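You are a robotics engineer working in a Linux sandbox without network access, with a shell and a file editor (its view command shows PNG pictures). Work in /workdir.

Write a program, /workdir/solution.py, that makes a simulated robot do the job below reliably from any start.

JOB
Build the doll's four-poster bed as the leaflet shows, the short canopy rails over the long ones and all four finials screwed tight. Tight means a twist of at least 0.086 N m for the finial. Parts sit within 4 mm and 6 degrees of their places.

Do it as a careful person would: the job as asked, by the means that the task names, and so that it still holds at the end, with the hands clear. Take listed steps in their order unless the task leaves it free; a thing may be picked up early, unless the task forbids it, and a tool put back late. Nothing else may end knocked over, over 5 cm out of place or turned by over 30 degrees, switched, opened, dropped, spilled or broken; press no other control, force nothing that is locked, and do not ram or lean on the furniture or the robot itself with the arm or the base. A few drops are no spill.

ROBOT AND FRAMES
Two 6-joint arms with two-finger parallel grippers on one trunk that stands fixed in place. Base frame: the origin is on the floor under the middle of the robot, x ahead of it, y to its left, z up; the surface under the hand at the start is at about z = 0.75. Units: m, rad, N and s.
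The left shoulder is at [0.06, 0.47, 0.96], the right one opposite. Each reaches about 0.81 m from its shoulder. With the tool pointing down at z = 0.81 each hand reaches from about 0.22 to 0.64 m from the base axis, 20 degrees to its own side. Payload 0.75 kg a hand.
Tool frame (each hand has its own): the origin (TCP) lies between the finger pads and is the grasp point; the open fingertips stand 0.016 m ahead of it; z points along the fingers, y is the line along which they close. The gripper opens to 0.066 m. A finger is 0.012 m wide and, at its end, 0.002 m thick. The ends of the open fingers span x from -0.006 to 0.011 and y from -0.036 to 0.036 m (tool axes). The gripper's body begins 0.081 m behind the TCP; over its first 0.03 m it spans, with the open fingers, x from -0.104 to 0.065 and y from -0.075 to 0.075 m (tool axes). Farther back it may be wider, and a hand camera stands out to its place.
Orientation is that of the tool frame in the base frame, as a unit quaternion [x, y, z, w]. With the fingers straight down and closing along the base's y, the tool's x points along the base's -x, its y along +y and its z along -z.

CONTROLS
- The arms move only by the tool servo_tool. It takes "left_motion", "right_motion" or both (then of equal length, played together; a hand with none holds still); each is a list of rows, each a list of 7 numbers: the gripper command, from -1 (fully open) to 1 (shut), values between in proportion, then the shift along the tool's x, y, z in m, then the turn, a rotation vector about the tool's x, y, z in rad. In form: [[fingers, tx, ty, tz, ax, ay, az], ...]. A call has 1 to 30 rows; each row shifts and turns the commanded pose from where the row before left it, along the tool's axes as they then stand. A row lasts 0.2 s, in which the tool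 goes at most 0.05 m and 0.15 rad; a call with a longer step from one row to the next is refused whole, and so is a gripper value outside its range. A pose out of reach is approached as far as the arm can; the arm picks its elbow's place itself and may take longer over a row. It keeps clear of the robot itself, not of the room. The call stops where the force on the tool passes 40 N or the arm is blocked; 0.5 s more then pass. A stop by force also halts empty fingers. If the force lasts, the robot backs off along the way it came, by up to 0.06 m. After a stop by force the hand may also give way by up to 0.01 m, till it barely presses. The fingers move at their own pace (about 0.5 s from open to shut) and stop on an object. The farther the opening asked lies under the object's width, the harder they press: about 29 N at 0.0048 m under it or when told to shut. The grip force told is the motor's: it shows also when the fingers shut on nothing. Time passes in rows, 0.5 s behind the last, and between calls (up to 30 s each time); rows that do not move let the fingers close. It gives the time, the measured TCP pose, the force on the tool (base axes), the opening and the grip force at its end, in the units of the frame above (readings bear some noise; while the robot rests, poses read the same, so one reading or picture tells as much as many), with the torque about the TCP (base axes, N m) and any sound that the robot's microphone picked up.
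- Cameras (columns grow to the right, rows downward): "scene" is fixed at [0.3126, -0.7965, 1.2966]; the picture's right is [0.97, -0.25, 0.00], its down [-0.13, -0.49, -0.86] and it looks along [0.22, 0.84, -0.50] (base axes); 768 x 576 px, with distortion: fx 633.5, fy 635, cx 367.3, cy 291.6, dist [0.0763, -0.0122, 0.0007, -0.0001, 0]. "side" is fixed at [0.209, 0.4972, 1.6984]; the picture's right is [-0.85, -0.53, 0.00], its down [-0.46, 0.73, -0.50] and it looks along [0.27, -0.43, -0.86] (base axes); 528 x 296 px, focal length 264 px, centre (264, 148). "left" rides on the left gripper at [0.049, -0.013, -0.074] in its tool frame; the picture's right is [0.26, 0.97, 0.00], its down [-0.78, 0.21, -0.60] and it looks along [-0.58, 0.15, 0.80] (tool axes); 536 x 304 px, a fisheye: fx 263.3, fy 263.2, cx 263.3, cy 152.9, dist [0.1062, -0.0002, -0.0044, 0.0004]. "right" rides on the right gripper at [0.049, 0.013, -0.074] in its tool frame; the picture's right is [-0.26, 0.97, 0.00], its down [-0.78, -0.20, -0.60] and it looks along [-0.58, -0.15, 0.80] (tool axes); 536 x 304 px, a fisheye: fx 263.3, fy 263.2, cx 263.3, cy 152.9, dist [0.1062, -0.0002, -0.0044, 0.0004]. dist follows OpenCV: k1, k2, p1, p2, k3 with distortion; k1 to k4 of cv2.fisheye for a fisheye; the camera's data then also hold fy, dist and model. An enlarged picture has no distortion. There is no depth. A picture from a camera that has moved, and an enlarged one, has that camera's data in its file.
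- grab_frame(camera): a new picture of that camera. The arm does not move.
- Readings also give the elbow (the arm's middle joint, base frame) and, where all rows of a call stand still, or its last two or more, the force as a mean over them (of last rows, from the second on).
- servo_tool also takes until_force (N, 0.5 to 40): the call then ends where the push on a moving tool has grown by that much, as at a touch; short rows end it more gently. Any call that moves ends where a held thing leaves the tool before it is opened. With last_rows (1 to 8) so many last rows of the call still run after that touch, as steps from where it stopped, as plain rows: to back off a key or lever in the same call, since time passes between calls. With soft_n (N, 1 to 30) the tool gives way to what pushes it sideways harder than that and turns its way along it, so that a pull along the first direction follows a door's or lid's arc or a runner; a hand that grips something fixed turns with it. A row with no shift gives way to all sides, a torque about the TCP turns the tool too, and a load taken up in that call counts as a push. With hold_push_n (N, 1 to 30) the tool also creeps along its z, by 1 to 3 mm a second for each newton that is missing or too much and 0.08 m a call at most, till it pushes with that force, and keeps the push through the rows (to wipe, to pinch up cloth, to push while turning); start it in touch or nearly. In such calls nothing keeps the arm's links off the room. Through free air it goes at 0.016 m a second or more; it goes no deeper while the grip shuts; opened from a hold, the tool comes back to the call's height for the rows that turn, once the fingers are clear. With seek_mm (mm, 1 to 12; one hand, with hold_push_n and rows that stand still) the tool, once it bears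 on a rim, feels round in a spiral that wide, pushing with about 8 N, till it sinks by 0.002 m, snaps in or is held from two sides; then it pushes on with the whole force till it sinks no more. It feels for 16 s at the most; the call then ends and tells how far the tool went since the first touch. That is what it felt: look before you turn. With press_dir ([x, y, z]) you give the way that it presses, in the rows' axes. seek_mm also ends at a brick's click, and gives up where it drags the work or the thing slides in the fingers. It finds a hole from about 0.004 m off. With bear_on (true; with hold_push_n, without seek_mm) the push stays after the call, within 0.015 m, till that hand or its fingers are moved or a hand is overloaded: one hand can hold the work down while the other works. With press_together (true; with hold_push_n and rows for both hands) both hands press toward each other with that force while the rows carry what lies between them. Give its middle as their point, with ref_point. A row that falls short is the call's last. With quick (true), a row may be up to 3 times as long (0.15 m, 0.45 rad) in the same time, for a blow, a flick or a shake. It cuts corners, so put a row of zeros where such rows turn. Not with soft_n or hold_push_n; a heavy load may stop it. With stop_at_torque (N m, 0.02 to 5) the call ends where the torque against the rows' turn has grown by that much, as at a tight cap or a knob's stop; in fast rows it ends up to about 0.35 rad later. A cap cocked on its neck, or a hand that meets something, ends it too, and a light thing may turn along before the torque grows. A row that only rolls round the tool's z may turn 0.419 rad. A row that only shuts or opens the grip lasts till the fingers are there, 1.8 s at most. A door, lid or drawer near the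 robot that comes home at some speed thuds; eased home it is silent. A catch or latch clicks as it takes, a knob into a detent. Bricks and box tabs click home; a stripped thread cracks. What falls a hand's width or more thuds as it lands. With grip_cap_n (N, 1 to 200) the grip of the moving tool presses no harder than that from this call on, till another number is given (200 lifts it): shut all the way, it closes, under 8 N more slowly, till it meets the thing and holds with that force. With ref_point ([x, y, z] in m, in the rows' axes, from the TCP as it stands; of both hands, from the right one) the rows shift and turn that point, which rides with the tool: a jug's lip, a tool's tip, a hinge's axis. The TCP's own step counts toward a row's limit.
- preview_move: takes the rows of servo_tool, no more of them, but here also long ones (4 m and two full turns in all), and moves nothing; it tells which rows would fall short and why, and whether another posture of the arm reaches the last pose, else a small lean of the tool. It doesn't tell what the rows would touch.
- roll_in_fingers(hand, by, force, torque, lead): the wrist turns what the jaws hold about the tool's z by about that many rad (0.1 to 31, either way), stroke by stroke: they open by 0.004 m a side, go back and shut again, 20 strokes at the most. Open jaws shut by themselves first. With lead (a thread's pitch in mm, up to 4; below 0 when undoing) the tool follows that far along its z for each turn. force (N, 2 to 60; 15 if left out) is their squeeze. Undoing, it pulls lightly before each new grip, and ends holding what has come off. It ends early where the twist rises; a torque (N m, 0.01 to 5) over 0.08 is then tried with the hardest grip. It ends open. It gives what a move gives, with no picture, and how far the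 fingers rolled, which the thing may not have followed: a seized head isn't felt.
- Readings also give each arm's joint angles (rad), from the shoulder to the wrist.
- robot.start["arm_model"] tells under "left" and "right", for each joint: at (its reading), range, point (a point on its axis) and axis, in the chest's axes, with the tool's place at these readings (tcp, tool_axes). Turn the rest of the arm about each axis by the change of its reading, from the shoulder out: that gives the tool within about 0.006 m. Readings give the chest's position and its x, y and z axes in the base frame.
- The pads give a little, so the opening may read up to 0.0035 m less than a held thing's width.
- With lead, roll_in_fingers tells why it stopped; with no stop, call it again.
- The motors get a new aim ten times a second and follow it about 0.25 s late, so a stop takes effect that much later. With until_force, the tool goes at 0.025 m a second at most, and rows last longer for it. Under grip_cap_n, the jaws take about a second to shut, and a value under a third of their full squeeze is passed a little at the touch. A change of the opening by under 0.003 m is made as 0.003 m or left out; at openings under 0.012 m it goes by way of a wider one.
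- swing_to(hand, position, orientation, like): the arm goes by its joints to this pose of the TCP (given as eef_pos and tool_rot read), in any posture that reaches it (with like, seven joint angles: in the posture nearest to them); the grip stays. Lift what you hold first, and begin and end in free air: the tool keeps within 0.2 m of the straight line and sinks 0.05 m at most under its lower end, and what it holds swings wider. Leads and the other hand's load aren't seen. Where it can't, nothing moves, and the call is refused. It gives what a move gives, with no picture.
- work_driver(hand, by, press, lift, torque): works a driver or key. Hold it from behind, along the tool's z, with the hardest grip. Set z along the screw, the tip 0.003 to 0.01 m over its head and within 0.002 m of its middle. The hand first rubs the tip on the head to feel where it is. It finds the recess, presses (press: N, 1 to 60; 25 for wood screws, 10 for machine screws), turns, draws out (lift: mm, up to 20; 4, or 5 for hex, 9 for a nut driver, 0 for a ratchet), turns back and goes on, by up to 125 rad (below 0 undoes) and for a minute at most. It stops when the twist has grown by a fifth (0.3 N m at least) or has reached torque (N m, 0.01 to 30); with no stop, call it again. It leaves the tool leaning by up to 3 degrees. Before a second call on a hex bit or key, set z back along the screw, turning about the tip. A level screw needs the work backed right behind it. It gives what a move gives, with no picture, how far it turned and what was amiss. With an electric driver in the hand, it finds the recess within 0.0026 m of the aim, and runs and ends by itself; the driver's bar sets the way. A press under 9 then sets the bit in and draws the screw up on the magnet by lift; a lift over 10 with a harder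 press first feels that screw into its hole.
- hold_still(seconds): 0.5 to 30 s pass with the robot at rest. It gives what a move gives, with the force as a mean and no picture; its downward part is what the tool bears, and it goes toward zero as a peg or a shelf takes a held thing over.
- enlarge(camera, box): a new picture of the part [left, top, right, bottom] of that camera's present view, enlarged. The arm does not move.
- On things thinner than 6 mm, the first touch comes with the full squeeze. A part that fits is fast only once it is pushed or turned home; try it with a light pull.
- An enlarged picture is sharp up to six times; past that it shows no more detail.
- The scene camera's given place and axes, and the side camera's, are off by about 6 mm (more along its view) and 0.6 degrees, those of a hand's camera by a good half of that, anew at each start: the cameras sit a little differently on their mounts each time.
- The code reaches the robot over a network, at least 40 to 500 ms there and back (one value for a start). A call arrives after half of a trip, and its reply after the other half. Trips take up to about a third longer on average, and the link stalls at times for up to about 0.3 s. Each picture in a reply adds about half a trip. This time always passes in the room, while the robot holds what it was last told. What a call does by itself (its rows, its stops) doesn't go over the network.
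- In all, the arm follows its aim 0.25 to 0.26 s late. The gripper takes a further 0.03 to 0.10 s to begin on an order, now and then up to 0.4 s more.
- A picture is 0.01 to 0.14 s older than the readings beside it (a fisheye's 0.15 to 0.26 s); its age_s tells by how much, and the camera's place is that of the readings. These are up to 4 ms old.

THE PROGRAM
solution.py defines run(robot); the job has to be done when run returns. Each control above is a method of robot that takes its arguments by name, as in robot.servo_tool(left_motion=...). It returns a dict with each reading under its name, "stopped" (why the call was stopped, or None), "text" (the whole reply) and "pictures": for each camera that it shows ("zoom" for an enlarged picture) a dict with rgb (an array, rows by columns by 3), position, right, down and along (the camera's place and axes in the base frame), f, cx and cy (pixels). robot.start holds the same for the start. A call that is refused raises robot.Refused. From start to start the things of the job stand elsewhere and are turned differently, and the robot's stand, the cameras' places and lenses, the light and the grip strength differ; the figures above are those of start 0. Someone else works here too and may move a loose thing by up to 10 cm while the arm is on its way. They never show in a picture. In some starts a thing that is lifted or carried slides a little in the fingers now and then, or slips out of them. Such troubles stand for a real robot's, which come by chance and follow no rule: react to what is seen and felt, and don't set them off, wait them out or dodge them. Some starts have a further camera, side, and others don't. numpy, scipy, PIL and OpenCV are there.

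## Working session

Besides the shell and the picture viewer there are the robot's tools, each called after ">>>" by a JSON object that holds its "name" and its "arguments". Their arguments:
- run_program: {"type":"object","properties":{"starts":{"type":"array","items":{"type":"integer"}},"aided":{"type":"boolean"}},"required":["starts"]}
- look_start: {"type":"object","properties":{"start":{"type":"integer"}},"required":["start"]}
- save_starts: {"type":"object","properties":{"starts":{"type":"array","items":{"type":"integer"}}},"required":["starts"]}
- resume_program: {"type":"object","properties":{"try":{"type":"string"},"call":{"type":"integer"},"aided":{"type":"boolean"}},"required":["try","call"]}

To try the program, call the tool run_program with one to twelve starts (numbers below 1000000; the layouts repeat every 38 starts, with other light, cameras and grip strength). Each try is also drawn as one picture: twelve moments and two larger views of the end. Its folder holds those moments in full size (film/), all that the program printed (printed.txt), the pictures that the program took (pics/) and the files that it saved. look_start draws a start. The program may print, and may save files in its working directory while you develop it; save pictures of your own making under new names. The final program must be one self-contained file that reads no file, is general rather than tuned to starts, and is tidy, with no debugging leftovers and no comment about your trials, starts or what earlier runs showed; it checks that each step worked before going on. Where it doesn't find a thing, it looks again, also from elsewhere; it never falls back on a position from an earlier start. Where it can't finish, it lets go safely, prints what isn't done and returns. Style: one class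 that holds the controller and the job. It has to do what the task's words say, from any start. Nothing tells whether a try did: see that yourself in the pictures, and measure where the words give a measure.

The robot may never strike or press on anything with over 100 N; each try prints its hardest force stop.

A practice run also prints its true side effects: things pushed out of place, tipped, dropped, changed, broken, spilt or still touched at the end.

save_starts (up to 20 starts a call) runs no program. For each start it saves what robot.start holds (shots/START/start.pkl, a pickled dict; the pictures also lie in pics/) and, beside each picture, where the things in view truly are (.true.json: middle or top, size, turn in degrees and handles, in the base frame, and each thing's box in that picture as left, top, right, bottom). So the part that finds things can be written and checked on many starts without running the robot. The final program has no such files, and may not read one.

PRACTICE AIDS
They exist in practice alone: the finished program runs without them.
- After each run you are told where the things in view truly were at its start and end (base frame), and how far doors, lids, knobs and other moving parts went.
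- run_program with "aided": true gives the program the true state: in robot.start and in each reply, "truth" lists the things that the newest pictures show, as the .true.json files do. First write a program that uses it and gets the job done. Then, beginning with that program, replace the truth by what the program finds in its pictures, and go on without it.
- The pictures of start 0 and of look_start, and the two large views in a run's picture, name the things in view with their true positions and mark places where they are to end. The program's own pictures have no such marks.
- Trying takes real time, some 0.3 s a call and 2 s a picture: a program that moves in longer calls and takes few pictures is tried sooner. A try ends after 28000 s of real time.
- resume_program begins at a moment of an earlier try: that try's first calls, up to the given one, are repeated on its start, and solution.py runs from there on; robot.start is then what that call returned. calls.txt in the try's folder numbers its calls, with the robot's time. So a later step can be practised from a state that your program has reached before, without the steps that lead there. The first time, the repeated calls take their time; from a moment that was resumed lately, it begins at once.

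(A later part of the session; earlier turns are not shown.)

```bash
cd /workdir && cat src/40_seeing.py src/50_moving.py
```

```text
    # ------------------------------------------------------------ seeing

    def photograph(self, arm, points):
        """An enlarged picture from a hand's camera that takes in some points."""
        local = apply(inv(self.where(arm.camera)), points)
        rays = np.clip(local[:, :2] / np.maximum(local[:, 2:], 0.02), (-1.1, -1.3), (1.1, 0.8))
        middle = np.clip((rays.min(0) + rays.max(0)) / 2, (-0.7, -0.58), (0.7, 0.58))
        half = max(1.15 * np.abs(rays - middle).max(), 0.06 / max(np.median(local[:, 2]), 0.06), 0.18)
        ends = np.clip(fisheye(arm.lens, middle + [(-half, 0), (half, 0)]), 3, np.subtract(arm.lens['size'], 3))
        box = [int(v) for v in np.r_[ends.min(0) - 2, ends.max(0) + 3]]
        return self.develop(arm, self.robot.enlarge(camera=arm.name, box=box)['pictures']['zoom'])

    def develop(self, arm, picture):
        axes = Rotation.from_matrix(np.transpose([picture[key] for key in ('right', 'down', 'along')])).as_matrix()
        mount = inv(links(arm.q)[-1]) @ pose(axes, picture['position'] - arm.shoulder)
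        image = cv2.GaussianBlur(picture['rgb'].astype(np.float32), (0, 0), 0.7)
        view = Record(camera=arm.camera, lens=inv(CAMERA_MOUNTS[arm.name]) @ mount, f=picture['f'], image=image,
                      centre=np.array([picture['cx'], picture['cy']]) - 0.5, size=np.array(image.shape[1::-1]),
                      tones=cv2.transform(np.log(image + 12), TONE_AXES), slopes={})
        balls = np.vstack([self.balls(each, each.q, each.opening) for each in self.arms])
        view.arm_depth = ball_depths(view, moved(inv(self.eye(view)), balls))
        return view

    def eye(self, view):
        return self.where(view.camera) @ view.lens

    def cast(self, origin, rays, things):
        """How far along each ray a thing is first hit, its material and its number."""
        depth, material, owner = np.full(len(rays), np.inf), np.zeros(len(rays), int), np.full(len(rays), -1)
        for thing in things:
            back = inv(self.where(thing))
            hit, stuff = trace(thing.kind.model, apply(back, origin), rays @ back[:3, :3].T)
            nearer = hit < depth
            depth[nearer], material[nearer], owner[nearer] = hit[nearer], stuff[nearer], thing.number
        return depth, material, owner

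    def marks(self, view, group, spacing, alone=False):
        """Where the edges of some things should show, and how they flow as the first of them moves."""
        eye, root, found = self.eye(view), self.where(group[0]), []
        for thing in group:
            T = inv(eye) @ self.where(thing)
            points, tangents, lines = outline(thing.kind.model, inv(T)[:3, 3])
            found.append((apply(T, points), tangents @ T[:3, :3].T, lines + 1000 * thing.number))
        point, tangent, line = map(np.concatenate, zip(*found))
        pixel = project(view, point)
        marks = Record(point=point, pixel=pixel, line=line, tangent=unit(project(view, point + 1e-4 * tangent) - pixel))
        keep = np.zeros(len(line), bool)
        cell = np.clip(pixel // spacing, -400, 400).astype(int)
        keep[np.unique(line * 10 ** 6 + cell @ (1000, 1), return_index=True)[1]] = True
        if not alone:
            at = np.clip(pixel, 0, view.size - 4).astype(int) // 4
            keep &= (point[:, 2] > 0.02) & ((pixel > 4) & (pixel < view.size - 5)).all(1)
            keep &= view.arm_depth[at[:, 1], at[:, 0]] > np.linalg.norm(point, axis=1)
        marks = subset(marks, keep)
        marks.normal, depth = marks.tangent[:, ::-1] * (-1, 1), marks.point[:, 2]
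        marks.scale = view.f / depth
        aside = marks.normal * (1.5 + 0.4 * MM * marks.scale)[:, None]
        rays = sight_rays(view, np.r_[marks.pixel, marks.pixel - aside, marks.pixel + aside]) @ eye[:3, :3].T
        hit, material, owner = (a.reshape(3, -1) for a in self.cast(eye[:3, 3], rays, group if alone else self.things))
        own = owner == marks.line // 1000
        marks.contrast, marks.outward = TONES[material[2]] - TONES[material[1]], own[1] * 1.0 - own[2]
        T = inv(eye) @ root
        shifts = np.dstack([np.tile(np.eye(2), (len(depth), 1, 1)), -marks.point[:, :2] / depth[:, None]])
        shifts = shifts * marks.scale[:, None, None] @ T[:3, :3]
        marks.flow = np.dstack([shifts, np.cross(apply(inv(T), marks.point)[:, None], shifts)])
        return subset(marks, (hit[0] > depth - 2 * MM) & (own | (hit > depth - 4 * MM)).all(0))

    def match(self, view, thing, doubt, whole=False):
        """Fits a thing's shape to a picture, within a doubt; nothing is believed yet."""
        home, fit = thing.place, None
        marks = self.marks(view, self.family(thing), 9)
        if len(marks.pixel) >= 8:
            step = coarse_step([(view, thinned(marks, 160))], doubt, self.random)
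            if np.abs(marks.flow @ step).mean() > 8:
                thing.place = home @ nudge(step)
                marks = self.marks(view, self.family(thing), 9)
                if len(marks.pixel) >= 8:
                    further = coarse_step([(view, thinned(marks, 160))], doubt / 9, self.random)
                    step = twist(nudge(step) @ nudge(further))
            for slack in (2.5, 1.5):
                thing.place = home @ nudge(step)
                marks = self.marks(view, self.family(thing) if whole else [thing], 5)
                fit = fine_step(view, marks, doubt, step, slack) if len(marks.pixel) >= 12 else None
                step = fit.step if fit else step
        thing.place = home
        return fit

    def observe(self, view, thing):
        """Corrects the beliefs by how a thing shows in a picture, if it fits well enough; gives the fit."""
        rates = self.relation(thing, view.camera)
        fit = self.match(view, thing, rates @ self.covariance @ rates.T)
        if fit and fit.quality > CREDIBLE:
            self.learn(rates, fit.information, fit.pull)
        return fit

    def agreement(self, views, things, least=12):
        """How well some pictures bear out the believed poses of some things, from 0 to 1; None if out of sight."""
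        doubt = self.looseness(things[0], (0.1, 0.1, 0.1, 1, 1, 1))
        fits = [fine_step(view, marks, doubt, np.zeros(6), 1)
                for view in views if len((marks := self.marks(view, things, 5)).pixel) >= least]
        return np.average([fit.quality for fit in fits], weights=[len(fit.matched) for fit in fits]) if fits else None

    def track(self, views, thing, stray):
        """Fits a thing in pictures of one moment; stray is how far it may have got unnoticed. Gives the agreement."""
        before, outcomes = self.snapshot(), []
        for share, first in [(0, 0)] + list(itertools.product((0.06, 1), range(len(views)))):
            self.restore(before)
            self.covariance[thing.states, thing.states] += share * stray
            fits = [fit for view in views[first:] + views[:first] if (fit := self.observe(view, thing))]
            quality, surprise = self.agreement(views, [thing]), max([fit.surprise for fit in fits], default=0)
            if quality is None and not share:
                return None
            merit = (quality or 0) - 0.05 * np.sqrt(share) - 0.002 * surprise ** 2
            outcomes.append((merit, quality or 0, self.snapshot()))
            if merit > 0.76 + 0.04 * bool(share) and surprise < 3.3:
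                break
        merit, quality, after = max(outcomes, key=lambda outcome: outcome[0])
        if merit < SURE:
            merit, quality, after = outcomes[0]
        self.restore(after if quality > CREDIBLE else before)
        return quality

    def refit(self, views, part, guess):
        """The pose near a guess that pictures from several sides bear out best, and how well in its weakest direction."""
        part.place, size = guess, np.ptp(part.kind.model.bounds, axis=0)
        turns = np.minimum(0.02 / np.hypot(np.roll(size, 1), np.roll(size, 2)), 0.4)
        for share in (1, 0.25, 0.03):
            doubt = share * self.looseness(part, (10, 10, 10, *turns * 1000), part.place @ shift(*part.kind.model.middle))
            sights = [(view, thinned(marks, 90)) for view in views if len((marks := self.marks(view, [part], 6)).pixel) >= 8]
            part.place = part.place @ nudge(coarse_step(sights, doubt, self.random)) if sights else part.place
        borne, wanted, doubt = np.zeros(3), np.full(3, 1e-6), self.looseness(part, (0.7, 0.7, 0.7, 5, 5, 5))
        for view in views:
            marks = self.marks(view, [part], 4)
            if len(marks.pixel) >= 12:
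                weights = (np.einsum('ij,ijk->ik', marks.normal, marks.flow[..., :3]) / marks.scale[:, None]) ** 2
                borne += fine_step(view, marks, doubt, np.zeros(6), 1.5).matched @ weights
                wanted += weights.sum(0) + 1
        return Record(place=part.place, proof=(borne / wanted).min() * (self.crowding(part) < 3 * MM))

    def crowding(self, part, lift=0):
        """How deep a part, if raised a little, would lie inside another thing; the trays have slots for all but finials."""
        balls = np.r_[part.kind.model.balls[:, :3], [part.kind.model.middle]]
        balls = np.pad(apply(shift(0, 0, lift) @ self.where(part), balls), ((0, 0), (0, 1)))
        return -self.room(balls, [part] + self.trays * (part.kind is not FINIAL) + self.keep_outs)

    def corners(self, thing):
        return apply(self.where(thing), list(itertools.product(*thing.kind.model.bounds.T)))

    def ground(self, points, things):
        """The height of the table, or of the things on it, under some points."""
        above = np.r_[points[:, :2].mean(0), TABLE + 20]
        depth = self.cast(above, np.c_[points[:, :2], np.full(len(points), TABLE)] - above, things)[0]
        return TABLE + 20 * (1 - np.minimum(depth, 1))

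    def novelty(self, view, material):
        """How likely every fourth pixel shows a material that no known thing accounts for."""
        eye, grid = self.eye(view), ray_grid(view)
        known = self.cast(eye[:3, 3], grid.reshape(-1, 3) @ eye[:3, :3].T, self.things)[1] == material
        tones = cv2.resize(view.tones, grid.shape[1::-1], interpolation=cv2.INTER_AREA).reshape(-1, 3)
        usual, plain = self.random.normal(TONES[material], (0.07, 0.07, 0.15), (100, 3)), view.arm_depth.ravel() > 1
        like, unlike = (np.exp(-cdist(tones, self.random.choice(samples, 300), 'sqeuclidean') / 0.05 ** 2).mean(1)
                        for samples in (np.r_[usual, tones[known & plain]], tones[~known | ~plain]))
        return (like / (like + unlike + 0.002) * ~known).reshape(grid.shape[:2])

    def candidates(self, view, thing, middle, within, count=8):
        """The poses at rest, within an area of the table, where a picture looks most like a thing."""
        sort, group, eye, home = thing.kind, self.family(thing), self.eye(view), (thing.parent, thing.place)
        radius = np.linalg.norm(np.ptp(sort.model.bounds, axis=0)) / 2
        scale = view.f / np.linalg.norm(eye[:3, 3] - (*middle, TABLE))
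        level = int(np.clip(np.round(np.log2(scale * sort.grain)), 0, 4))
        pitch = 1.4 * 2 ** level / scale
        x, y = np.broadcast_to(within, 2)
        spots = np.mgrid[-x:x:pitch, -y:y:pitch].reshape(2, -1).T + middle
        supports = [other for other in self.things if other not in group and len(sort.grips) and not self.holder(other)]
        spots = np.c_[spots, self.ground(spots, supports)]
        seen = project(view, apply(inv(eye), spots))
        spots, found = spots[((seen > 0) & (seen < view.size)).all(1)], []
        if not len(spots):
            return []
        centre = spots.mean(0)
        moves = ((spots - centre) @ eye[:3, :3]).astype(np.float32)
        if supports:
            blank(view, level, self.marks(view, supports, 2 ** level).pixel)
            thing.parent, thing.place = None, pose()
            novel = self.novelty(view, sort.model.materials[0])
        for rest in sort.rests:
            full = 2 * np.pi / (len(sort.alike) if rest[2, 2] > 0.99 else 1)
            for yaw in -np.arange(0, full, min(0.5, 2.5 * pitch / radius)):
                thing.parent, thing.place = None, shift(*centre) @ turn(EZ, yaw) @ rest
                marks = thinned(self.marks(view, group, 4, alone=True), int(np.clip(radius / MM, 30, 90)))
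                pixels = project(view, marks.point.astype(np.float32) + moves[:, None])
                score = evidence(view, marks, pixels, level)
                if supports:
                    score += sample(novel, (0.7 * pixels + 0.3 * pixels.mean(1, keepdims=True) - 1.5) / 4).mean((0, 2))
                for _ in range(count):
                    k = score.argmax()
                    found.append((score[k], shift(*spots[k]) @ turn(EZ, yaw) @ rest))
                    score[np.linalg.norm(spots - spots[k], axis=1) < 0.018] = -1
        (thing.parent, thing.place), view.slopes, best = home, {}, []
        for _, place in sorted(found, key=lambda entry: -entry[0]):
            if len(best) < count and all(np.abs(apply(place - T, sort.model.corners)).max() > 0.007 + 0.15 * radius for T in best):
                best.append(place)
        return best

    def glints(self, view):
        """Places on the table where a picture shows brass of a finial's size that belongs to no known thing."""
        tone, eye = cv2.GaussianBlur(view.tones[..., 1], (0, 0), 1.2), self.eye(view)
        brass = (tone > np.median(tone[::4, ::4][view.arm_depth > 1]) + 0.2).astype(np.uint8)
        for patch in cv2.findContours(brass, cv2.RETR_EXTERNAL, cv2.CHAIN_APPROX_SIMPLE)[0]:
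            cv2.fillConvexPoly(brass, cv2.convexHull(patch), 1)
        thickness = cv2.distanceTransform(brass, cv2.DIST_L2, 5)
        known = [apply(self.where(thing), thing.kind.model.bounds[1] * EZ - 0.012 * EZ)
                 for thing in self.things if thing.kind is POST or thing.kind is FINIAL]
        spots = []
        for _ in range(20):
            _, radius, _, pixel = cv2.minMaxLoc(thickness)
            cv2.circle(thickness, pixel, int(1.7 * radius), 0, -1)
            ray = unit(eye[:3, :3] @ sight_rays(view, np.array([pixel]))[0])
            away = (TABLE + 0.016 - eye[2, 3]) / min(ray[2], -0.01)
            if (away < 0.75 and 0.0045 < radius * away * (ray @ eye[:3, 2]) / view.f < 0.02
                    and self.cast(eye[:3, 3], ray[None], self.keep_outs)[0] > away
                    and np.linalg.norm(np.cross(known + spots - eye[:3, 3], ray), axis=1).min() > 0.015):
                spots.append(eye[:3, 3] + away * ray)
        return spots

    def holder(self, thing):
        return next((arm for arm in self.arms if arm.load is thing), None)

    def viewpoints(self, arm, target, distances, rises, clear=0.025):
        """Joint angles, in free air, from which the hand's camera sees a point over its fingertips."""
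        count = 2500
        aims = (shift(*target) @ turn(EZ, self.random.uniform(-np.pi, np.pi, count))
                @ turn(EY, np.pi / 2 + np.radians(self.random.uniform(*rises, count)))
                @ turn(EZ, self.random.uniform(-np.pi, np.pi, count)))
        aims[:, :3, 3] -= aims[:, :3, 2] * self.random.uniform(*distances, (count, 1))
        q = self.reach(arm, aims @ turn(EX, -0.42) @ inv(arm.camera.place))
        chosen = np.flatnonzero(self.within_range(q) & (q[:, 4] > 0.35))[:250]
        chosen = chosen[self.clearance(arm, q[chosen], WIDEST) > clear]
        return q[chosen], aims[chosen, :3, 3]

    # ------------------------------------------------------------ moving

    def reach(self, arm, tools):
        """The joint readings at which the tool truly has some poses."""
        return joint_angles(inv(self.where(arm.base)) @ tools @ inv(arm.tool.place)) - arm.offsets

    @staticmethod
    def within_range(q):
        folded = q[..., 2] + 0.5 * q[..., 4] * np.cos(q[..., 3]) > 3.05
        return ((q > JOINT_RANGE[0]) & (q < JOINT_RANGE[1])).all(-1) & ~folded & (outreach(q) > 0.12)

    def tool_at(self, arm, q):
        return self.where(arm.base) @ links(q + arm.offsets)[-1] @ arm.tool.place

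    def balls(self, arm, q, opening):
        """Balls that fill an arm and its hand at some joint angles."""
        base, poses = self.where(arm.base), links(q + arm.offsets)
        return np.concatenate([moved(base @ poses[-1], hand_balls(arm.side, opening))]
                              + [moved(base @ poses[k], balls) for k, balls in ARM_BALLS.items()], -2)

    def floor(self):
        """The height that the arms stay above: the table's, unless the bed or a tray stands in an unknown place."""
        return TABLE + max([self.corners(thing)[:, 2].max() + 0.02
                            for base in filter(self.is_lost, self.bases) for thing in self.family(base)], default=0)

    def room(self, balls, skip=()):
        """The least gap between each set of balls and the table with all that is on it."""
        points, radii = balls.reshape(-1, 4)[:, :3], 1.1 * balls.reshape(-1, 4)[:, 3]
        gaps, reach = np.minimum(points[:, 2] - self.floor() - radii, 0.03), radii + 0.03
        low, high = (points.T - reach).copy(), (points.T + reach).copy()
        for thing in self.things + self.keep_outs:
            if thing not in skip:
                corners = self.corners(thing)
                near = np.flatnonzero(((low < corners.max(0)[:, None]) & (high > corners.min(0)[:, None])).all(0))
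                away = distance(thing.kind.model, apply(inv(self.where(thing)), points[near]), reach[near])
                gaps[near] = np.minimum(gaps[near], away - radii[near])
        return gaps.reshape(balls.shape[:-1]).min(-1)

    def clearance(self, arm, q, opening):
        """The least gap round an arm and its load, the other arm included, at many joint angles."""
        other, balls = self.other(arm), self.balls(arm, q, opening)
        if arm.load:
            balls = np.concatenate([balls, moved(self.tool_at(arm, q) @ arm.load.place, arm.load.kind.model.balls)], -2)
        return np.minimum(self.room(balls, [arm.load]), gap_between(balls, self.balls(other, other.q, other.opening)))

    def command(self, arm, aims, grip=None, **options):
        """Sends an arm's command through some joint angles, in rows that are short enough."""
        arm.grip, path = arm.grip if grip is None else grip, [arm.aim]
        for aim in aims:
            step = screws(aim) @ (aim - path[-1])
            pieces = int(max(np.linalg.norm(step[:3]) / 0.046, np.linalg.norm(step[3:]) / 0.138)) + 1
            path.extend(np.linspace(path[-1], aim, pieces + 1)[1:])
        tools = links(np.array(path))[-1]
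        rows = [[float(1 - 2 * arm.grip / WIDEST), *twist(step).tolist()] for step in inv(tools[:-1]) @ tools[1:]]
        for first in range(0, len(rows), 30):
            reply = self.read(self.robot.servo_tool(**{f'{arm.name}_motion': rows[first:first + 30]}, **options))
            if reply['stopped'] or 'out of reach' in reply['text']:
                arm.aim = arm.q + RESTING_LEAD
                raise RuntimeError(f'the {arm.name} arm fell short: {reply["stopped"] or "out of reach"}')
        arm.aim = path[-1]
        return reply

    def drive(self, arm, path, grip=None, free=True, wait=0, rest=1, **options):
        """Takes the joints through a path, with the command leading them by their load and friction."""
        lead, anchor, aims = np.clip(arm.aim - arm.q, *dead_band(arm.q)), arm.q, [arm.aim] * wait
        for q in path:
            moves = np.abs(q - anchor) > (0.0004, 0.0008, 0.0008, 0.002, 0.002, 0.002)
            lead = np.where(moves, np.where(q < anchor, *dead_band(q)), lead)
            anchor = np.where(moves, q, anchor)
            aims.append(anchor + lead)
        reply = self.command(arm, aims + aims[-1:] * rest, grip, **options)
        if free:
            arm.aim = arm.aim + 0.3 * (arm.q - anchor)
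        if any(each.load and each.opening < EMPTY for each in self.arms):
            raise RuntimeError('a part has slipped out of the fingers')
        return reply

    def ease(self, arm):
        """Takes the push off whatever an arm bears on."""
        self.command(arm, [arm.q + dead_band(arm.q).mean(0)])

    def glide(self, arm, tool, pace=0.012, **options):
        """Moves the tool straight to a pose."""
        start = self.where(arm.tool)
        step = twist(inv(start) @ tool)
        count = int(max(np.linalg.norm(step[:3]), 0.2 * np.linalg.norm(step[3:])) / pace) + 1
        tools = np.array([start @ nudge(step * part) for part in np.linspace(0, 1, count + 1)[1:]])
        path = np.unwrap([arm.q, *self.reach(arm, tools)], axis=0)[1:]
        return self.drive(arm, np.clip(path, *JOINT_RANGE + [[-0.08], [0.04]]), **options)

    def settle(self, arm, tool, tolerance):
        """Glides to a pose, and again while the tool has come to rest too far from it."""
        for _ in range(3):
            if np.linalg.norm((self.where(arm.tool) - tool)[:3, 3]) > tolerance:
                self.glide(arm, tool, pace=0.008)

    @staticmethod
    def between(stops, pace):
        """Joint angles along straight legs through some stops."""
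        path = [stops[0]]
        for a, b in zip(stops, stops[1:]):
            steps = np.array([screws(q) @ (b - a) for q in np.linspace(a, b, 4)])
            length = max(np.linalg.norm(steps[:, :3], axis=1).max(), 0.33 * np.linalg.norm(steps[:, 3:], axis=1).max(),
                         0.15 * np.abs(b - a).max())
            path.extend(np.linspace(a, b, int(length / pace) + 2)[1:])

    def route(self, arm, goal, opening):
        """Stops on a clear way to some joint angles, or None; ways grow from both ends till two of them join."""
        ends = np.array([arm.q, goal])
        end_gaps, tools = self.clearance(arm, ends, opening), self.tool_at(arm, ends)

        def is_clear(a, b):
            for path in (self.between([a, b], pace) for pace in (0.06, 0.012)):
                away = np.linalg.norm((self.tool_at(arm, path)[:, None] - tools) * (0.2, 0.2, 0.2, 1), axis=(2, 3))
                wanted = np.minimum(0.022 * care, (end_gaps + 0.15 * care ** 2 * away).min(1) - 0.003)
                if outreach(path).min() < min(0.1, outreach(arm.q) - MM) or (self.clearance(arm, path, opening) < wanted).any():
                    return False
            return True

        def onward(q, size):
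            tool = self.tool_at(arm, q)
            back = unit((arm.shoulder - tool[:3, 3]) * (1, 1, 0))
            move = self.random.uniform(0, 1, 3) @ [EZ, 0.7 * back, -0.7 * tool[:3, 2]] + self.random.normal(0, 0.3, 3)
            swing = (self.random.choice([*ends, self.resting(arm)]) - q) * self.random.random(6) ** 2
            return np.clip(self.reach(arm, shift(*move * size) @ tool) + 3 * size * swing, *EASY_RANGE)

        trees = [[arm.q]], [[goal]]
        for attempt in range(500):
            care, side = 1 - attempt / 900, attempt % 2
            way = trees[side][int(len(trees[side]) * self.random.random() ** 2)]
            if attempt:
                way = way + [onward(way[-1], self.random.uniform(0.03, min(0.1 + 0.01 * attempt, 0.3)))]
                if not is_clear(*way[-2:]):
                    continue
                trees[side].append(way)
            others = trees[1 - side]
            for other in [min(others, key=lambda other: np.abs(other[-1] - way[-1]).sum())] + others[1:][-2:]:
                if is_clear(way[-1], other[-1]):
                    stops = other + way[::-1] if side else way + other[::-1]
                    for k in range(len(stops) - 2, 0, -1):
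                        if is_clear(stops[k - 1], stops[k + 1]):
                            del stops[k]
                    return self.safer(arm, stops, is_clear) if arm.load else stops
        return None

    def safer(self, arm, stops, is_clear):
        """Bends a clear way so that the load is carried low, not far and well in from the table's edge."""
        def risk(way):
            path = np.linspace(way[:-1], way[1:], 7)
            places = self.tool_at(arm, path) @ arm.load.place
            steps = np.linalg.norm(np.diff(places * (0.1, 0.1, 0.1, 1), axis=0), axis=(2, 3))
            perils = self.peril(arm.load, places) + 0.5
            return (steps * (perils[1:] + perils[:-1])).sum()

        way = np.array([stops[0]] + [a + (b - a) * part for a, b in zip(stops, stops[1:]) for part in (0.3, 1)])
        least, checks = risk(way), 0
        for k in self.random.integers(1, len(way) - 1, 400):
            pulled = way[k] + ((way[k - 1] + way[k + 1]) / 2 - way[k]) * self.random.random(6) * self.random.random()
            trial, tool = way.copy(), shift(*self.random.normal(0, 0.025, 3)) @ self.tool_at(arm, pulled)
            trial[k] = np.clip(self.reach(arm, tool), *EASY_RANGE)
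            if checks < 50 and risk(trial) < 0.99 * least:
                checks += 1
                if is_clear(trial[k - 1], trial[k]) and is_clear(trial[k], trial[k + 1]):
                    way, least = trial, risk(trial)
        return list(way)

    def travel(self, arm, goal, grip=None):
        """Takes an arm through free air to some joint angles; the other arm, if empty, makes way where it must."""
        opening, other = max(arm.opening, grip or 0), self.other(arm)
        blocked = gap_between(self.balls(arm, goal, opening), self.balls(other, other.q, other.opening)) < 0.02
        stops = None if blocked and not other.load else self.route(arm, goal, opening)
        if stops is None and not other.load:
            way_out = self.route(other, self.resting(other), other.opening)
            if way_out:
                self.follow(other, way_out)
            stops = self.route(arm, goal, opening)
        if stops is None:
            raise RuntimeError(f'the {arm.name} arm finds no clear way')
        self.follow(arm, stops, grip)

    def follow(self, arm, stops, grip=None):
        path = self.between(stops, 0.01)
        slow = np.flatnonzero(self.clearance(arm, path, arm.opening) < 0.028)
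        rows = np.unique(np.r_[np.arange(0, len(path), 4), slow - slow % 2, len(path) - 2, len(path) - 1])
        self.drive(arm, path[rows[1:]], grip)

    def rest(self, arms=None):
        for arm in arms or self.arms:
            if np.abs(arm.q - self.resting(arm)).max() > 0.05:
                self.travel(arm, self.resting(arm))

    @staticmethod
    def resting(arm):
        return np.array([-0.2 * arm.side, -0.5, 1.6, 0, 1.3, 0])
```

```bash
cd /workdir && cat src/60_survey.py src/70_planning.py
```

```text
    # ------------------------------------------------------------ finding things

    def free_arm(self, point):
        """The empty arm that is best placed for a point."""
        return max(self.arms, key=lambda arm: (arm.load is None, arm.side * point[1]))

    def look_from(self, arm, points, distances, rises, postures):
        """Takes a hand where it sees some points well, unlike some earlier postures, and gives its picture."""
        q, eyes = self.viewpoints(arm, (points.min(0) + points.max(0)) / 2, distances, rises)
        if not len(q):
            return None
        other = self.other(arm)
        in_the_way = self.balls(other, other.q, other.opening)
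        sights = np.pad(np.linspace(eyes, points.mean(0), 12, axis=1), ((0, 0), (0, 0), (0, 1)))
        cost = 0.15 * np.abs(q - arm.q).max(1) - 10 * np.minimum(gap_between(sights, in_the_way), 0.1)
        if postures and self.surveyed:
            earlier = (self.tool_at(arm, np.array(postures)) @ arm.camera.place)[:, :3, 3]
            cost -= 2 * np.minimum(np.linalg.norm(eyes[:, None] - earlier, axis=2).min(1) / distances[1], 0.7)
        elif postures:
            cost -= np.linalg.norm((q[:, None] - postures) * (2, 1, 1, 1, 1, 0.6), axis=2).min(1)
        self.travel(arm, q[cost.argmin()], WIDEST)
        postures.append(arm.q)
        return self.photograph(arm, points)

    def look_over(self, points, postures):
        """A picture of some points, with the camera's pose gauged afresh on the trays and the bed."""
        arm, distances = self.free_arm(points.mean(0)), np.add((0.16, 0.28), min(0.6 * np.ptp(points, axis=0).max(), 0.18))
        view = self.look_from(arm, points, distances, (40, 80), postures)
        self.loosen(arm.tool, (0.7, 0.7, 0.7, 2, 2, 2), self.where(arm.tool))
        for base in self.bases if view else ():
            self.observe(view, base)
        return view

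    def extent(self, thing):
        return np.vstack([self.corners(member) for member in self.family(thing)])

    @staticmethod
    def area(thing, middle, radius):
        """The corners of the patch of table that holds a thing which is somewhere round a place."""
        half = np.add(radius, 0.3 * np.ptp(thing.kind.model.bounds, axis=0).max())
        return np.array([(*middle + half * np.array(corner), TABLE) for corner in itertools.product((-1, 1), repeat=2)])

    def lose(self, thing):
        """Takes a thing out of what is believed to be on the table; it is kept on the floor below its last place."""
        self.reset(thing, None, shift(*apply(self.where(thing), thing.kind.model.middle)[:2], 0), 0)

    def is_lost(self, thing):
        return self.where(thing)[2, 3] < TABLE / 2

    def shows(self, view, thing):
        return view and (self.track([view], thing, self.stray(thing)) or 0) > SURE

    def confirm(self, thing):
        """Whether a close look shows a thing about where it is believed to be; if none does, it is lost."""
        postures = []
        if not any(self.shows(self.look_over(self.extent(thing), postures), thing) for _ in range(3)):
            self.lose(thing)
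        return not self.is_lost(thing)

    def put(self, base, place):
        """Believes the bed or a tray to stand at about a place."""
        self.reset(base, None, place, 0)
        self.loosen(base, (60, 60, 0.1, 0.3, 0.3, 150))

    def narrowed(self, view, base):
        """The doubt about the bed or a tray that is known to show within some pixels of where it is believed to."""
        rates = self.relation(base, view.camera)
        flow = self.marks(view, self.family(base), 12, alone=True).flow.reshape(-1, 6)
        return np.linalg.inv(np.linalg.inv(rates @ self.covariance @ rates.T) + flow.T @ flow / len(flow) / 6 ** 2)

    def locate(self, arm, base, middle, radius):
        """Looks for the bed or a tray round a place, from several sides if need be."""
        postures, last = [], base.place
        for _ in range(4):
            view, fits = self.look_from(arm, self.area(base, middle, radius), (0.36, 0.48), (50, 75), postures), []
            for place in self.candidates(view, base, middle, radius) if view else ():
                self.put(base, place)
                fit = self.match(view, base, self.narrowed(view, base), True)
                if fit and fit.quality > 0.45:
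                    fits.append((fit, place))
            if fits:
                fit, place = max(fits, key=lambda entry: entry[0].quality)
                self.put(base, place)
                self.learn(self.relation(base, arm.camera), fit.information, fit.pull)
                self.loosen(base, (1, 1, 0, 0, 0, 5))
                if not self.surveyed or self.confirm(base):
                    return True
            self.reset(base, None, last, 0)
        return False

    def find(self, part, middle, radius):
        """Looks for a part round a place, by turns at the whole area and closely at the best guess so far."""
        area, last, views, postures, fits = self.area(part, middle, radius), part.place, [], [], []
        for close in (False, True, False, True):
            if close and not (fits and fits[0].proof > 0.2):
                continue
            part.place = fits[0].place if close else last
            view = self.look_over(self.corners(part) if close else area, postures)
            if view:
                views.append(Record(**vars(view) | {'camera': None, 'lens': self.eye(view), 'slopes': {}}))
                guesses = [fit.place for fit in fits[:3]] + self.candidates(view, part, middle, radius)
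                fits = sorted((self.refit(views, part, guess) for guess in guesses), key=lambda fit: -fit.proof)
                if len(views) > 1 and fits and fits[0].proof > SURE:
                    place = max(fits[0].place, fits[0].place @ part.kind.turned_over, key=lambda T: T[2, 2])
                    self.reset(part, view.camera, inv(self.where(view.camera)) @ place, (1, 1, 1, 15, 15, 15))
                    self.attach(part, self.frame if self.is_seated(part) else None)
                    self.observe(view, part)
                    return True
        part.place = last
        return False

    def find_finials(self, middle, looks):
        """Looks round a place on the table for the finials whose places are not known."""
        postures = []
        for _ in range(looks):
            lost = list(filter(self.is_lost, self.finials))
            view = lost and self.look_from(self.free_arm(middle), self.area(lost[0], middle, 0.19), (0.32, 0.46), (55, 85), postures)
            for spot in self.glints(view) if view else ():
                if lost and self.find(lost[0], spot[:2], 0.012):
                    lost.pop(0)

    def search(self, thing):
        """Looks for a lost thing round its last place and then all over the table; a part may yet lie under another."""
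        last = self.where(thing)[:2, 3]
        for middle in [last] + sorted(PATCHES, key=lambda patch: np.linalg.norm(patch - last)):
            if thing is self.frame:
                self.locate(self.free_arm(middle), thing, middle, 0.14)
            elif thing.kind is FINIAL:
                self.find_finials(middle, 4 if middle is last else 2)
            else:
                self.find(thing, middle, 0.14)
            if not self.is_lost(thing):
                return
        if thing is self.frame:
            raise RuntimeError('the bed frame is not to be seen')
        self.hidden.append(thing)

    def review(self):
        """Looks the bed and all the parts over; what isn't where it should be counts as lost."""
        for base in self.bases:
            self.loosen(base, (1, 1, 0, 0, 0, 4))
        if self.confirm(self.frame):
            doubtful = [part for part in self.things if not (part in self.bases or self.is_lost(part) or self.holder(part))]
            for base in self.bases:
                view = any(part.parent is base for part in doubtful) and self.look_over(self.extent(base), [])
                doubtful = [part for part in doubtful if not (part.parent is base and self.shows(view, part))]
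            for part in doubtful:
                self.confirm(part)

    def gauge(self, arm, bases, count):
        """Looks at the bed or some trays from very different postures."""
        postures = [arm.q]
        for _ in range(count):
            view = self.look_from(arm, np.vstack([self.extent(base) for base in bases]), (0.26, 0.42), (35, 80), postures)
            for thing in self.things if view else ():
                self.observe(view, thing)

    def survey(self):
        """Finds the frame and the trays, and gauges each arm's errors on them."""
        self.rest()
        if not any(self.locate(arm, self.frame, np.array([0.52, 0]), (0.15, 0.22)) for arm in self.arms):
            raise RuntimeError('the bed frame is not to be seen')
        for arm in self.arms:
            self.gauge(arm, [self.frame], 4)
            self.rest()
        for tray, beside in zip(self.trays, ((-0.18, 0), (-0.05, 0.3), (-0.05, -0.3))):
            middle = self.where(self.frame)[:2, 3] + beside
            if not self.locate(self.free_arm(middle), tray, middle, 0.14):
                raise RuntimeError(f'the {tray.kind.name} is not to be seen')
        for arm, tray in zip(self.arms, self.trays[1:]):
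            self.gauge(arm, [tray], 3)
            self.gauge(arm, [self.frame, self.trays[0]], 3)
            self.rest()
        for finial in self.finials:
            finial.place = self.where(self.trays[2]) @ shift(0, -0.08, -TABLE)
        self.surveyed = True

    # ------------------------------------------------------------ choosing grips

    def awkwardness(self, q):
        """The cost of a posture: stretched, with a straight wrist or near a joint's end."""
        cost = (4 * np.maximum(0, 0.7 - q[..., 2]) + 4 * np.maximum(0, 0.5 - q[..., 4])
                + 8 * np.maximum(0, q - JOINT_RANGE[1] + 0.15).sum(-1) + 8 * np.maximum(0, JOINT_RANGE[0] + 0.15 - q).sum(-1)
                + 0.06 * (q[..., 3] ** 2 + q[..., 5] ** 2))
        return np.where(self.within_range(q), cost, np.inf)

    def grip_costs(self, arm, part, tools, widths, margin=0.001):
        """What it costs to take a part up, or set it down, with each of many poses of the tool."""
        q = self.reach(arm, np.array([tools, tools @ BACK, shift(0, 0, part.kind.entry + HOVER) @ tools]))
        cost = self.awkwardness(q).max(0) + np.where(np.ptp(q, axis=0).max(-1) < 0.8, 0, np.inf)
        cost[tools[..., 2, 3] - 0.1 * tools[..., 2, 2] < TABLE + 0.04] = np.inf
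        usable = np.isfinite(cost)
        if usable.any():
            _, first, same = np.unique(q[0][usable].round(3), axis=0, return_index=True, return_inverse=True)
            q, opening = q[:2, usable][:, first], np.broadcast_to(widths, cost.shape)[usable][first] + PLAY
            gap = np.concatenate([self.room(self.balls(arm, q[:, k], opening[k]), [part]).min(0)
                                  for k in batches(opening, 300)])[same.ravel()]
            cost[usable] += np.maximum(0, 0.006 - gap) / 0.002 + np.select(
                [gap > margin, gap > margin - 0.004], [0, CRAMPED * (1 + (margin - gap) / 0.002)], np.inf)
        return cost

    @staticmethod
    def peril(part, places):
        """The cost of having a part high up or near the table's edge."""
        x, _, z = np.moveaxis(apply(places, [part.kind.model.middle])[..., 0, :] - TABLE * EZ, -1, 0)
        return 6 * z + (15 + 200 * z) * np.maximum(0, INLAND - x)

    def meeting(self, part, giver, given, taken):
        """The cheapest way to hand a part over in the air: its cost, both grips' numbers and the part's pose."""
        taker = self.other(giver)
        costs = given.costs[:, None] + taken.costs
        costs[cdist(given.grips[:, :3, 3], taken.grips[:, :3, 3]) < 0.024] = np.inf
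        costs[:, part.kind.spans > taken.widths] = np.inf
        pairs = []
        for a, b in zip(*np.unravel_index(np.argsort(costs, None)[:min(np.isfinite(costs).sum(), 6000)], costs.shape)):
            gap = gap_between(moved(given.grips[a], hand_balls(giver.side, given.widths[a] + PLAY)),
                              moved(taken.grips[b], hand_balls(taker.side, taken.widths[b] + 2 * PLAY)))
            if gap > 0.006:
                pairs.append((a, b, costs[a, b] + max(0, 0.014 - gap) / 0.005))
                if len(pairs) == 60:
                    break
        if not pairs:
            return None
        a, b, costs = map(np.array, zip(*pairs))
        places = np.tile(pose(), (1500, 1, 1))
        places[:, :3, :3] = Rotation.random(len(places), self.random).as_matrix()
        places[:, :3, 3] = self.random.uniform((0.32, -0.1, 0.88), (0.54, 0.1, 1.16), (len(places), 3))
        places = places @ shift(*-part.kind.model.middle)
        places = places[self.room(moved(places, part.kind.model.balls[::3]), [part]) > 0.028][:800]
        sides = ((giver, places[:, None] @ given.grips[a]), (taker, places[:, None] @ taken.grips[b]))
        costs = costs + self.peril(part, places)[:, None] + sum(self.awkwardness(self.reach(*side)) for side in sides)
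        for i, k in zip(*np.unravel_index(np.argsort(costs, None)[:min(np.isfinite(costs).sum(), 200)], costs.shape)):
            q = np.array([self.reach(arm, tools[i, k] @ np.array([pose(), BACK, BACK @ BACK])) for arm, tools in sides])
            first, second = self.balls(giver, q[0], 0.03), self.balls(taker, q[1], 0.03)
            everything = np.r_[np.vstack(first), np.vstack(second), moved(places[i], part.kind.model.balls)]
            if (self.within_range(q).all() and np.ptp(q, axis=1).max() < 0.8 and self.room(everything, [part]) > 0.028
                    and min(gap_between(first[1:], second[0]).min(), gap_between(second[1:], first[0]).min()) > 0.01):
                return Record(cost=costs[i, k] + 2, given=a[k], taken=b[k], place=places[i], taker=taker)
        return None

    def free_places(self, part, roughness):
        """Poses in which a part could rest on a free spot of a tray."""
        sort, count = part.kind, 400
        spots = np.vstack([apply(self.where(tray), self.random.uniform(*tray.kind.model.bounds, (count, 3)))
                           for tray in self.trays])
        places = turn(EZ, self.random.uniform(0, 2 * np.pi, len(spots))) @ self.random.choice(sort.rests, len(spots))
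        places[:, :2, 3] += spots[:, :2]
        under = apply(places, self.random.uniform(*sort.model.bounds + [[-0.012], [0.012]], (40, 3)))
        heights = self.ground(under.reshape(-1, 3), [thing for thing in self.things if thing is not part])
        heights = heights.reshape(len(spots), -1)
        places[:, 2, 3] += heights.max(1)
        return places[(np.ptp(heights, axis=1) < roughness) & (heights.max(1) > TABLE + 4 * MM)]

    def relay(self, part, giver, given, wanted):
        """The cheapest way to put a finial on a tray, from where a hand can take it with a better grip."""
        places, again = self.free_places(part, MM), min(taken.costs.min() for taken in wanted) + 10
        k, onward = np.flatnonzero(FINIAL.grips[:, 1, 1] > 0.99), np.inf
        for arm, taken in zip(self.arms, wanted):
            costs = self.grip_costs(arm, part, places[:, None] @ taken.grips[k], taken.widths[k], 0.0015)
            onward = np.minimum(onward, (costs + np.minimum(taken.costs[k], again)).min(1) + self.peril(part, places))
        best = np.concatenate([np.argsort(onward + 99 * side * (places[:, 2, 2] > 0.9))[:25] for side in (1, -1)])
        places, a = places[best, None] @ part.kind.alike, np.argsort(given.costs)[:12]
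        costs = self.grip_costs(giver, part, places[:, :, None] @ given.grips[a], given.widths[a], 0)
        costs += onward[best, None, None] + given.costs[a]
        i, j, k = np.unravel_index(costs.argmin(), costs.shape)
        return Record(cost=costs[i, j, k] + 5, given=a[k], place=places[i, j], taker=None)

    def aside(self, part, giver, given):
        """The cheapest way to lay a part down, as low as may be, on a free spot."""
        places, a = self.free_places(part, MM if part.kind is FINIAL else 0.017)[:, None], given.costs.argmin()
        places = (places @ part.kind.alike).reshape(-1, 4, 4)
        costs = self.grip_costs(giver, part, places @ given.grips[a], given.widths[a], 0)
        costs += self.peril(part, places) + 100 * (apply(places, [part.kind.model.middle])[:, 0, 2] - TABLE)
        return Record(cost=costs.min() + 12, given=a, place=places[costs.argmin()], taker=None) if len(costs) else None

    def pushes(self, part):
        """Ways to push a part along with the fingertips, the cheaper the better it can be taken afterward."""
        sort, place, count = part.kind, self.where(part), 150
        balls = moved(place, sort.model.balls)
        for ahead in (turn(EZ, self.random.random()) @ spins(12))[:, :3, 0]:
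            move = shift(*ahead * self.random.uniform(0.025, 0.06))
            if self.room(moved(move, balls), [part]) < min(self.room(balls, [part]), 0) - 3 * MM:
                continue
            onward = min(self.grip_costs(arm, part, move @ place @ sort.approaches, sort.spans).min() for arm in self.arms)
            onward = min(onward, 3 * CRAMPED) + 3 * self.peril(part, move @ place)
            middle = apply(place, sort.model.middle)
            behind = middle + ahead * (self.cast(middle - ahead, ahead[None], [part])[0][0] - 1.015)
            starts = (turn(EZ, self.random.uniform(0, 7, count)) @ turn(EY, np.pi + self.random.normal(0, 0.3, count))
                      @ turn(EZ, self.random.uniform(0, 7, count)))
            starts[:, :3, 3] = behind - 0.0145 * starts[:, :3, 2]
            ends = shift(*0.01 * ahead) @ move @ starts
            for arm in self.arms:
                q = self.reach(arm, np.array([starts @ BACK, starts, (starts + ends) / 2, ends, ends @ BACK]))
                hands, costs = self.balls(arm, q, 0), self.awkwardness(q).max(0)
                clear = (self.room(hands[:2]).min(0) > MM) & (self.room(hands[2:], [part]).min(0) > 0)
                for k in np.flatnonzero(clear & np.isfinite(costs) & (np.ptp(q, axis=0).max(-1) < 0.8)):
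                    yield Record(cost=costs[k] + onward, arm=arm, start=starts[k], end=ends[k])

    def wanted_grips(self, part, seats):
        """For each arm, what it costs to get a part into one of some seats from each grip, or by way of the other arm."""
        sort = part.kind
        tools = (self.where(self.frame) @ seats)[:, None] @ sort.grips
        direct = [sort.costs + self.grip_costs(arm, part, tools, sort.widths, 0.002).min(0) for arm in self.arms]
        wanted = []
        for own, others in zip(direct, direct[::-1]):
            apart = np.linalg.norm((sort.grips - sort.grips[others.argmin()])[:, :3, 3], axis=1) > 0.04
            costs = np.minimum(own, np.where(apart, sort.costs + others.min() + 8, np.inf))
            wanted.append(Record(grips=sort.grips, widths=sort.widths, costs=costs))
        return wanted

    def plan(self, part, seats, detour):
        """The cheapest way to get a part into one of some seats: which arm takes it how, and how it is passed on."""
        sort, holder, wanted, plans = part.kind, self.holder(part), self.wanted_grips(part, seats), []
        for arm, own, others in zip(self.arms, wanted, wanted[::-1]):
            if holder is arm:
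                given = self.present_grip(arm)
                costs = self.grip_costs(arm, part, self.where(self.frame) @ seats @ given.grips, arm.opening, -MM)
                ways = [Record(cost=costs.min() - detour, seat=seats[costs.argmin()])]
            elif holder is None:
                costs = self.grip_costs(arm, part, self.where(part) @ sort.approaches, sort.spans)
                given = Record(grips=sort.grips, widths=sort.widths, costs=costs + 0.4 * sort.costs)
                ways = [Record(cost=(costs + own.costs).min() - detour, given=(costs + own.costs).argmin())]
            else:
                continue
            if given.costs.min() + min(own.costs.min(), others.costs.min()) + 3 < min(way.cost for way in plans + ways):
                ways += [self.relay(part, arm, given, wanted) if sort is FINIAL else self.meeting(part, arm, given, others)]
            plans += [Record(part=part, arm=arm, **vars(way)) for way in ways if way]
        return min(plans, key=lambda plan: plan.cost)

    @staticmethod
    def present_grip(arm):
        return Record(grips=inv(arm.load.place)[None], widths=np.array([arm.opening + 2 * MM]), costs=np.zeros(1))
```

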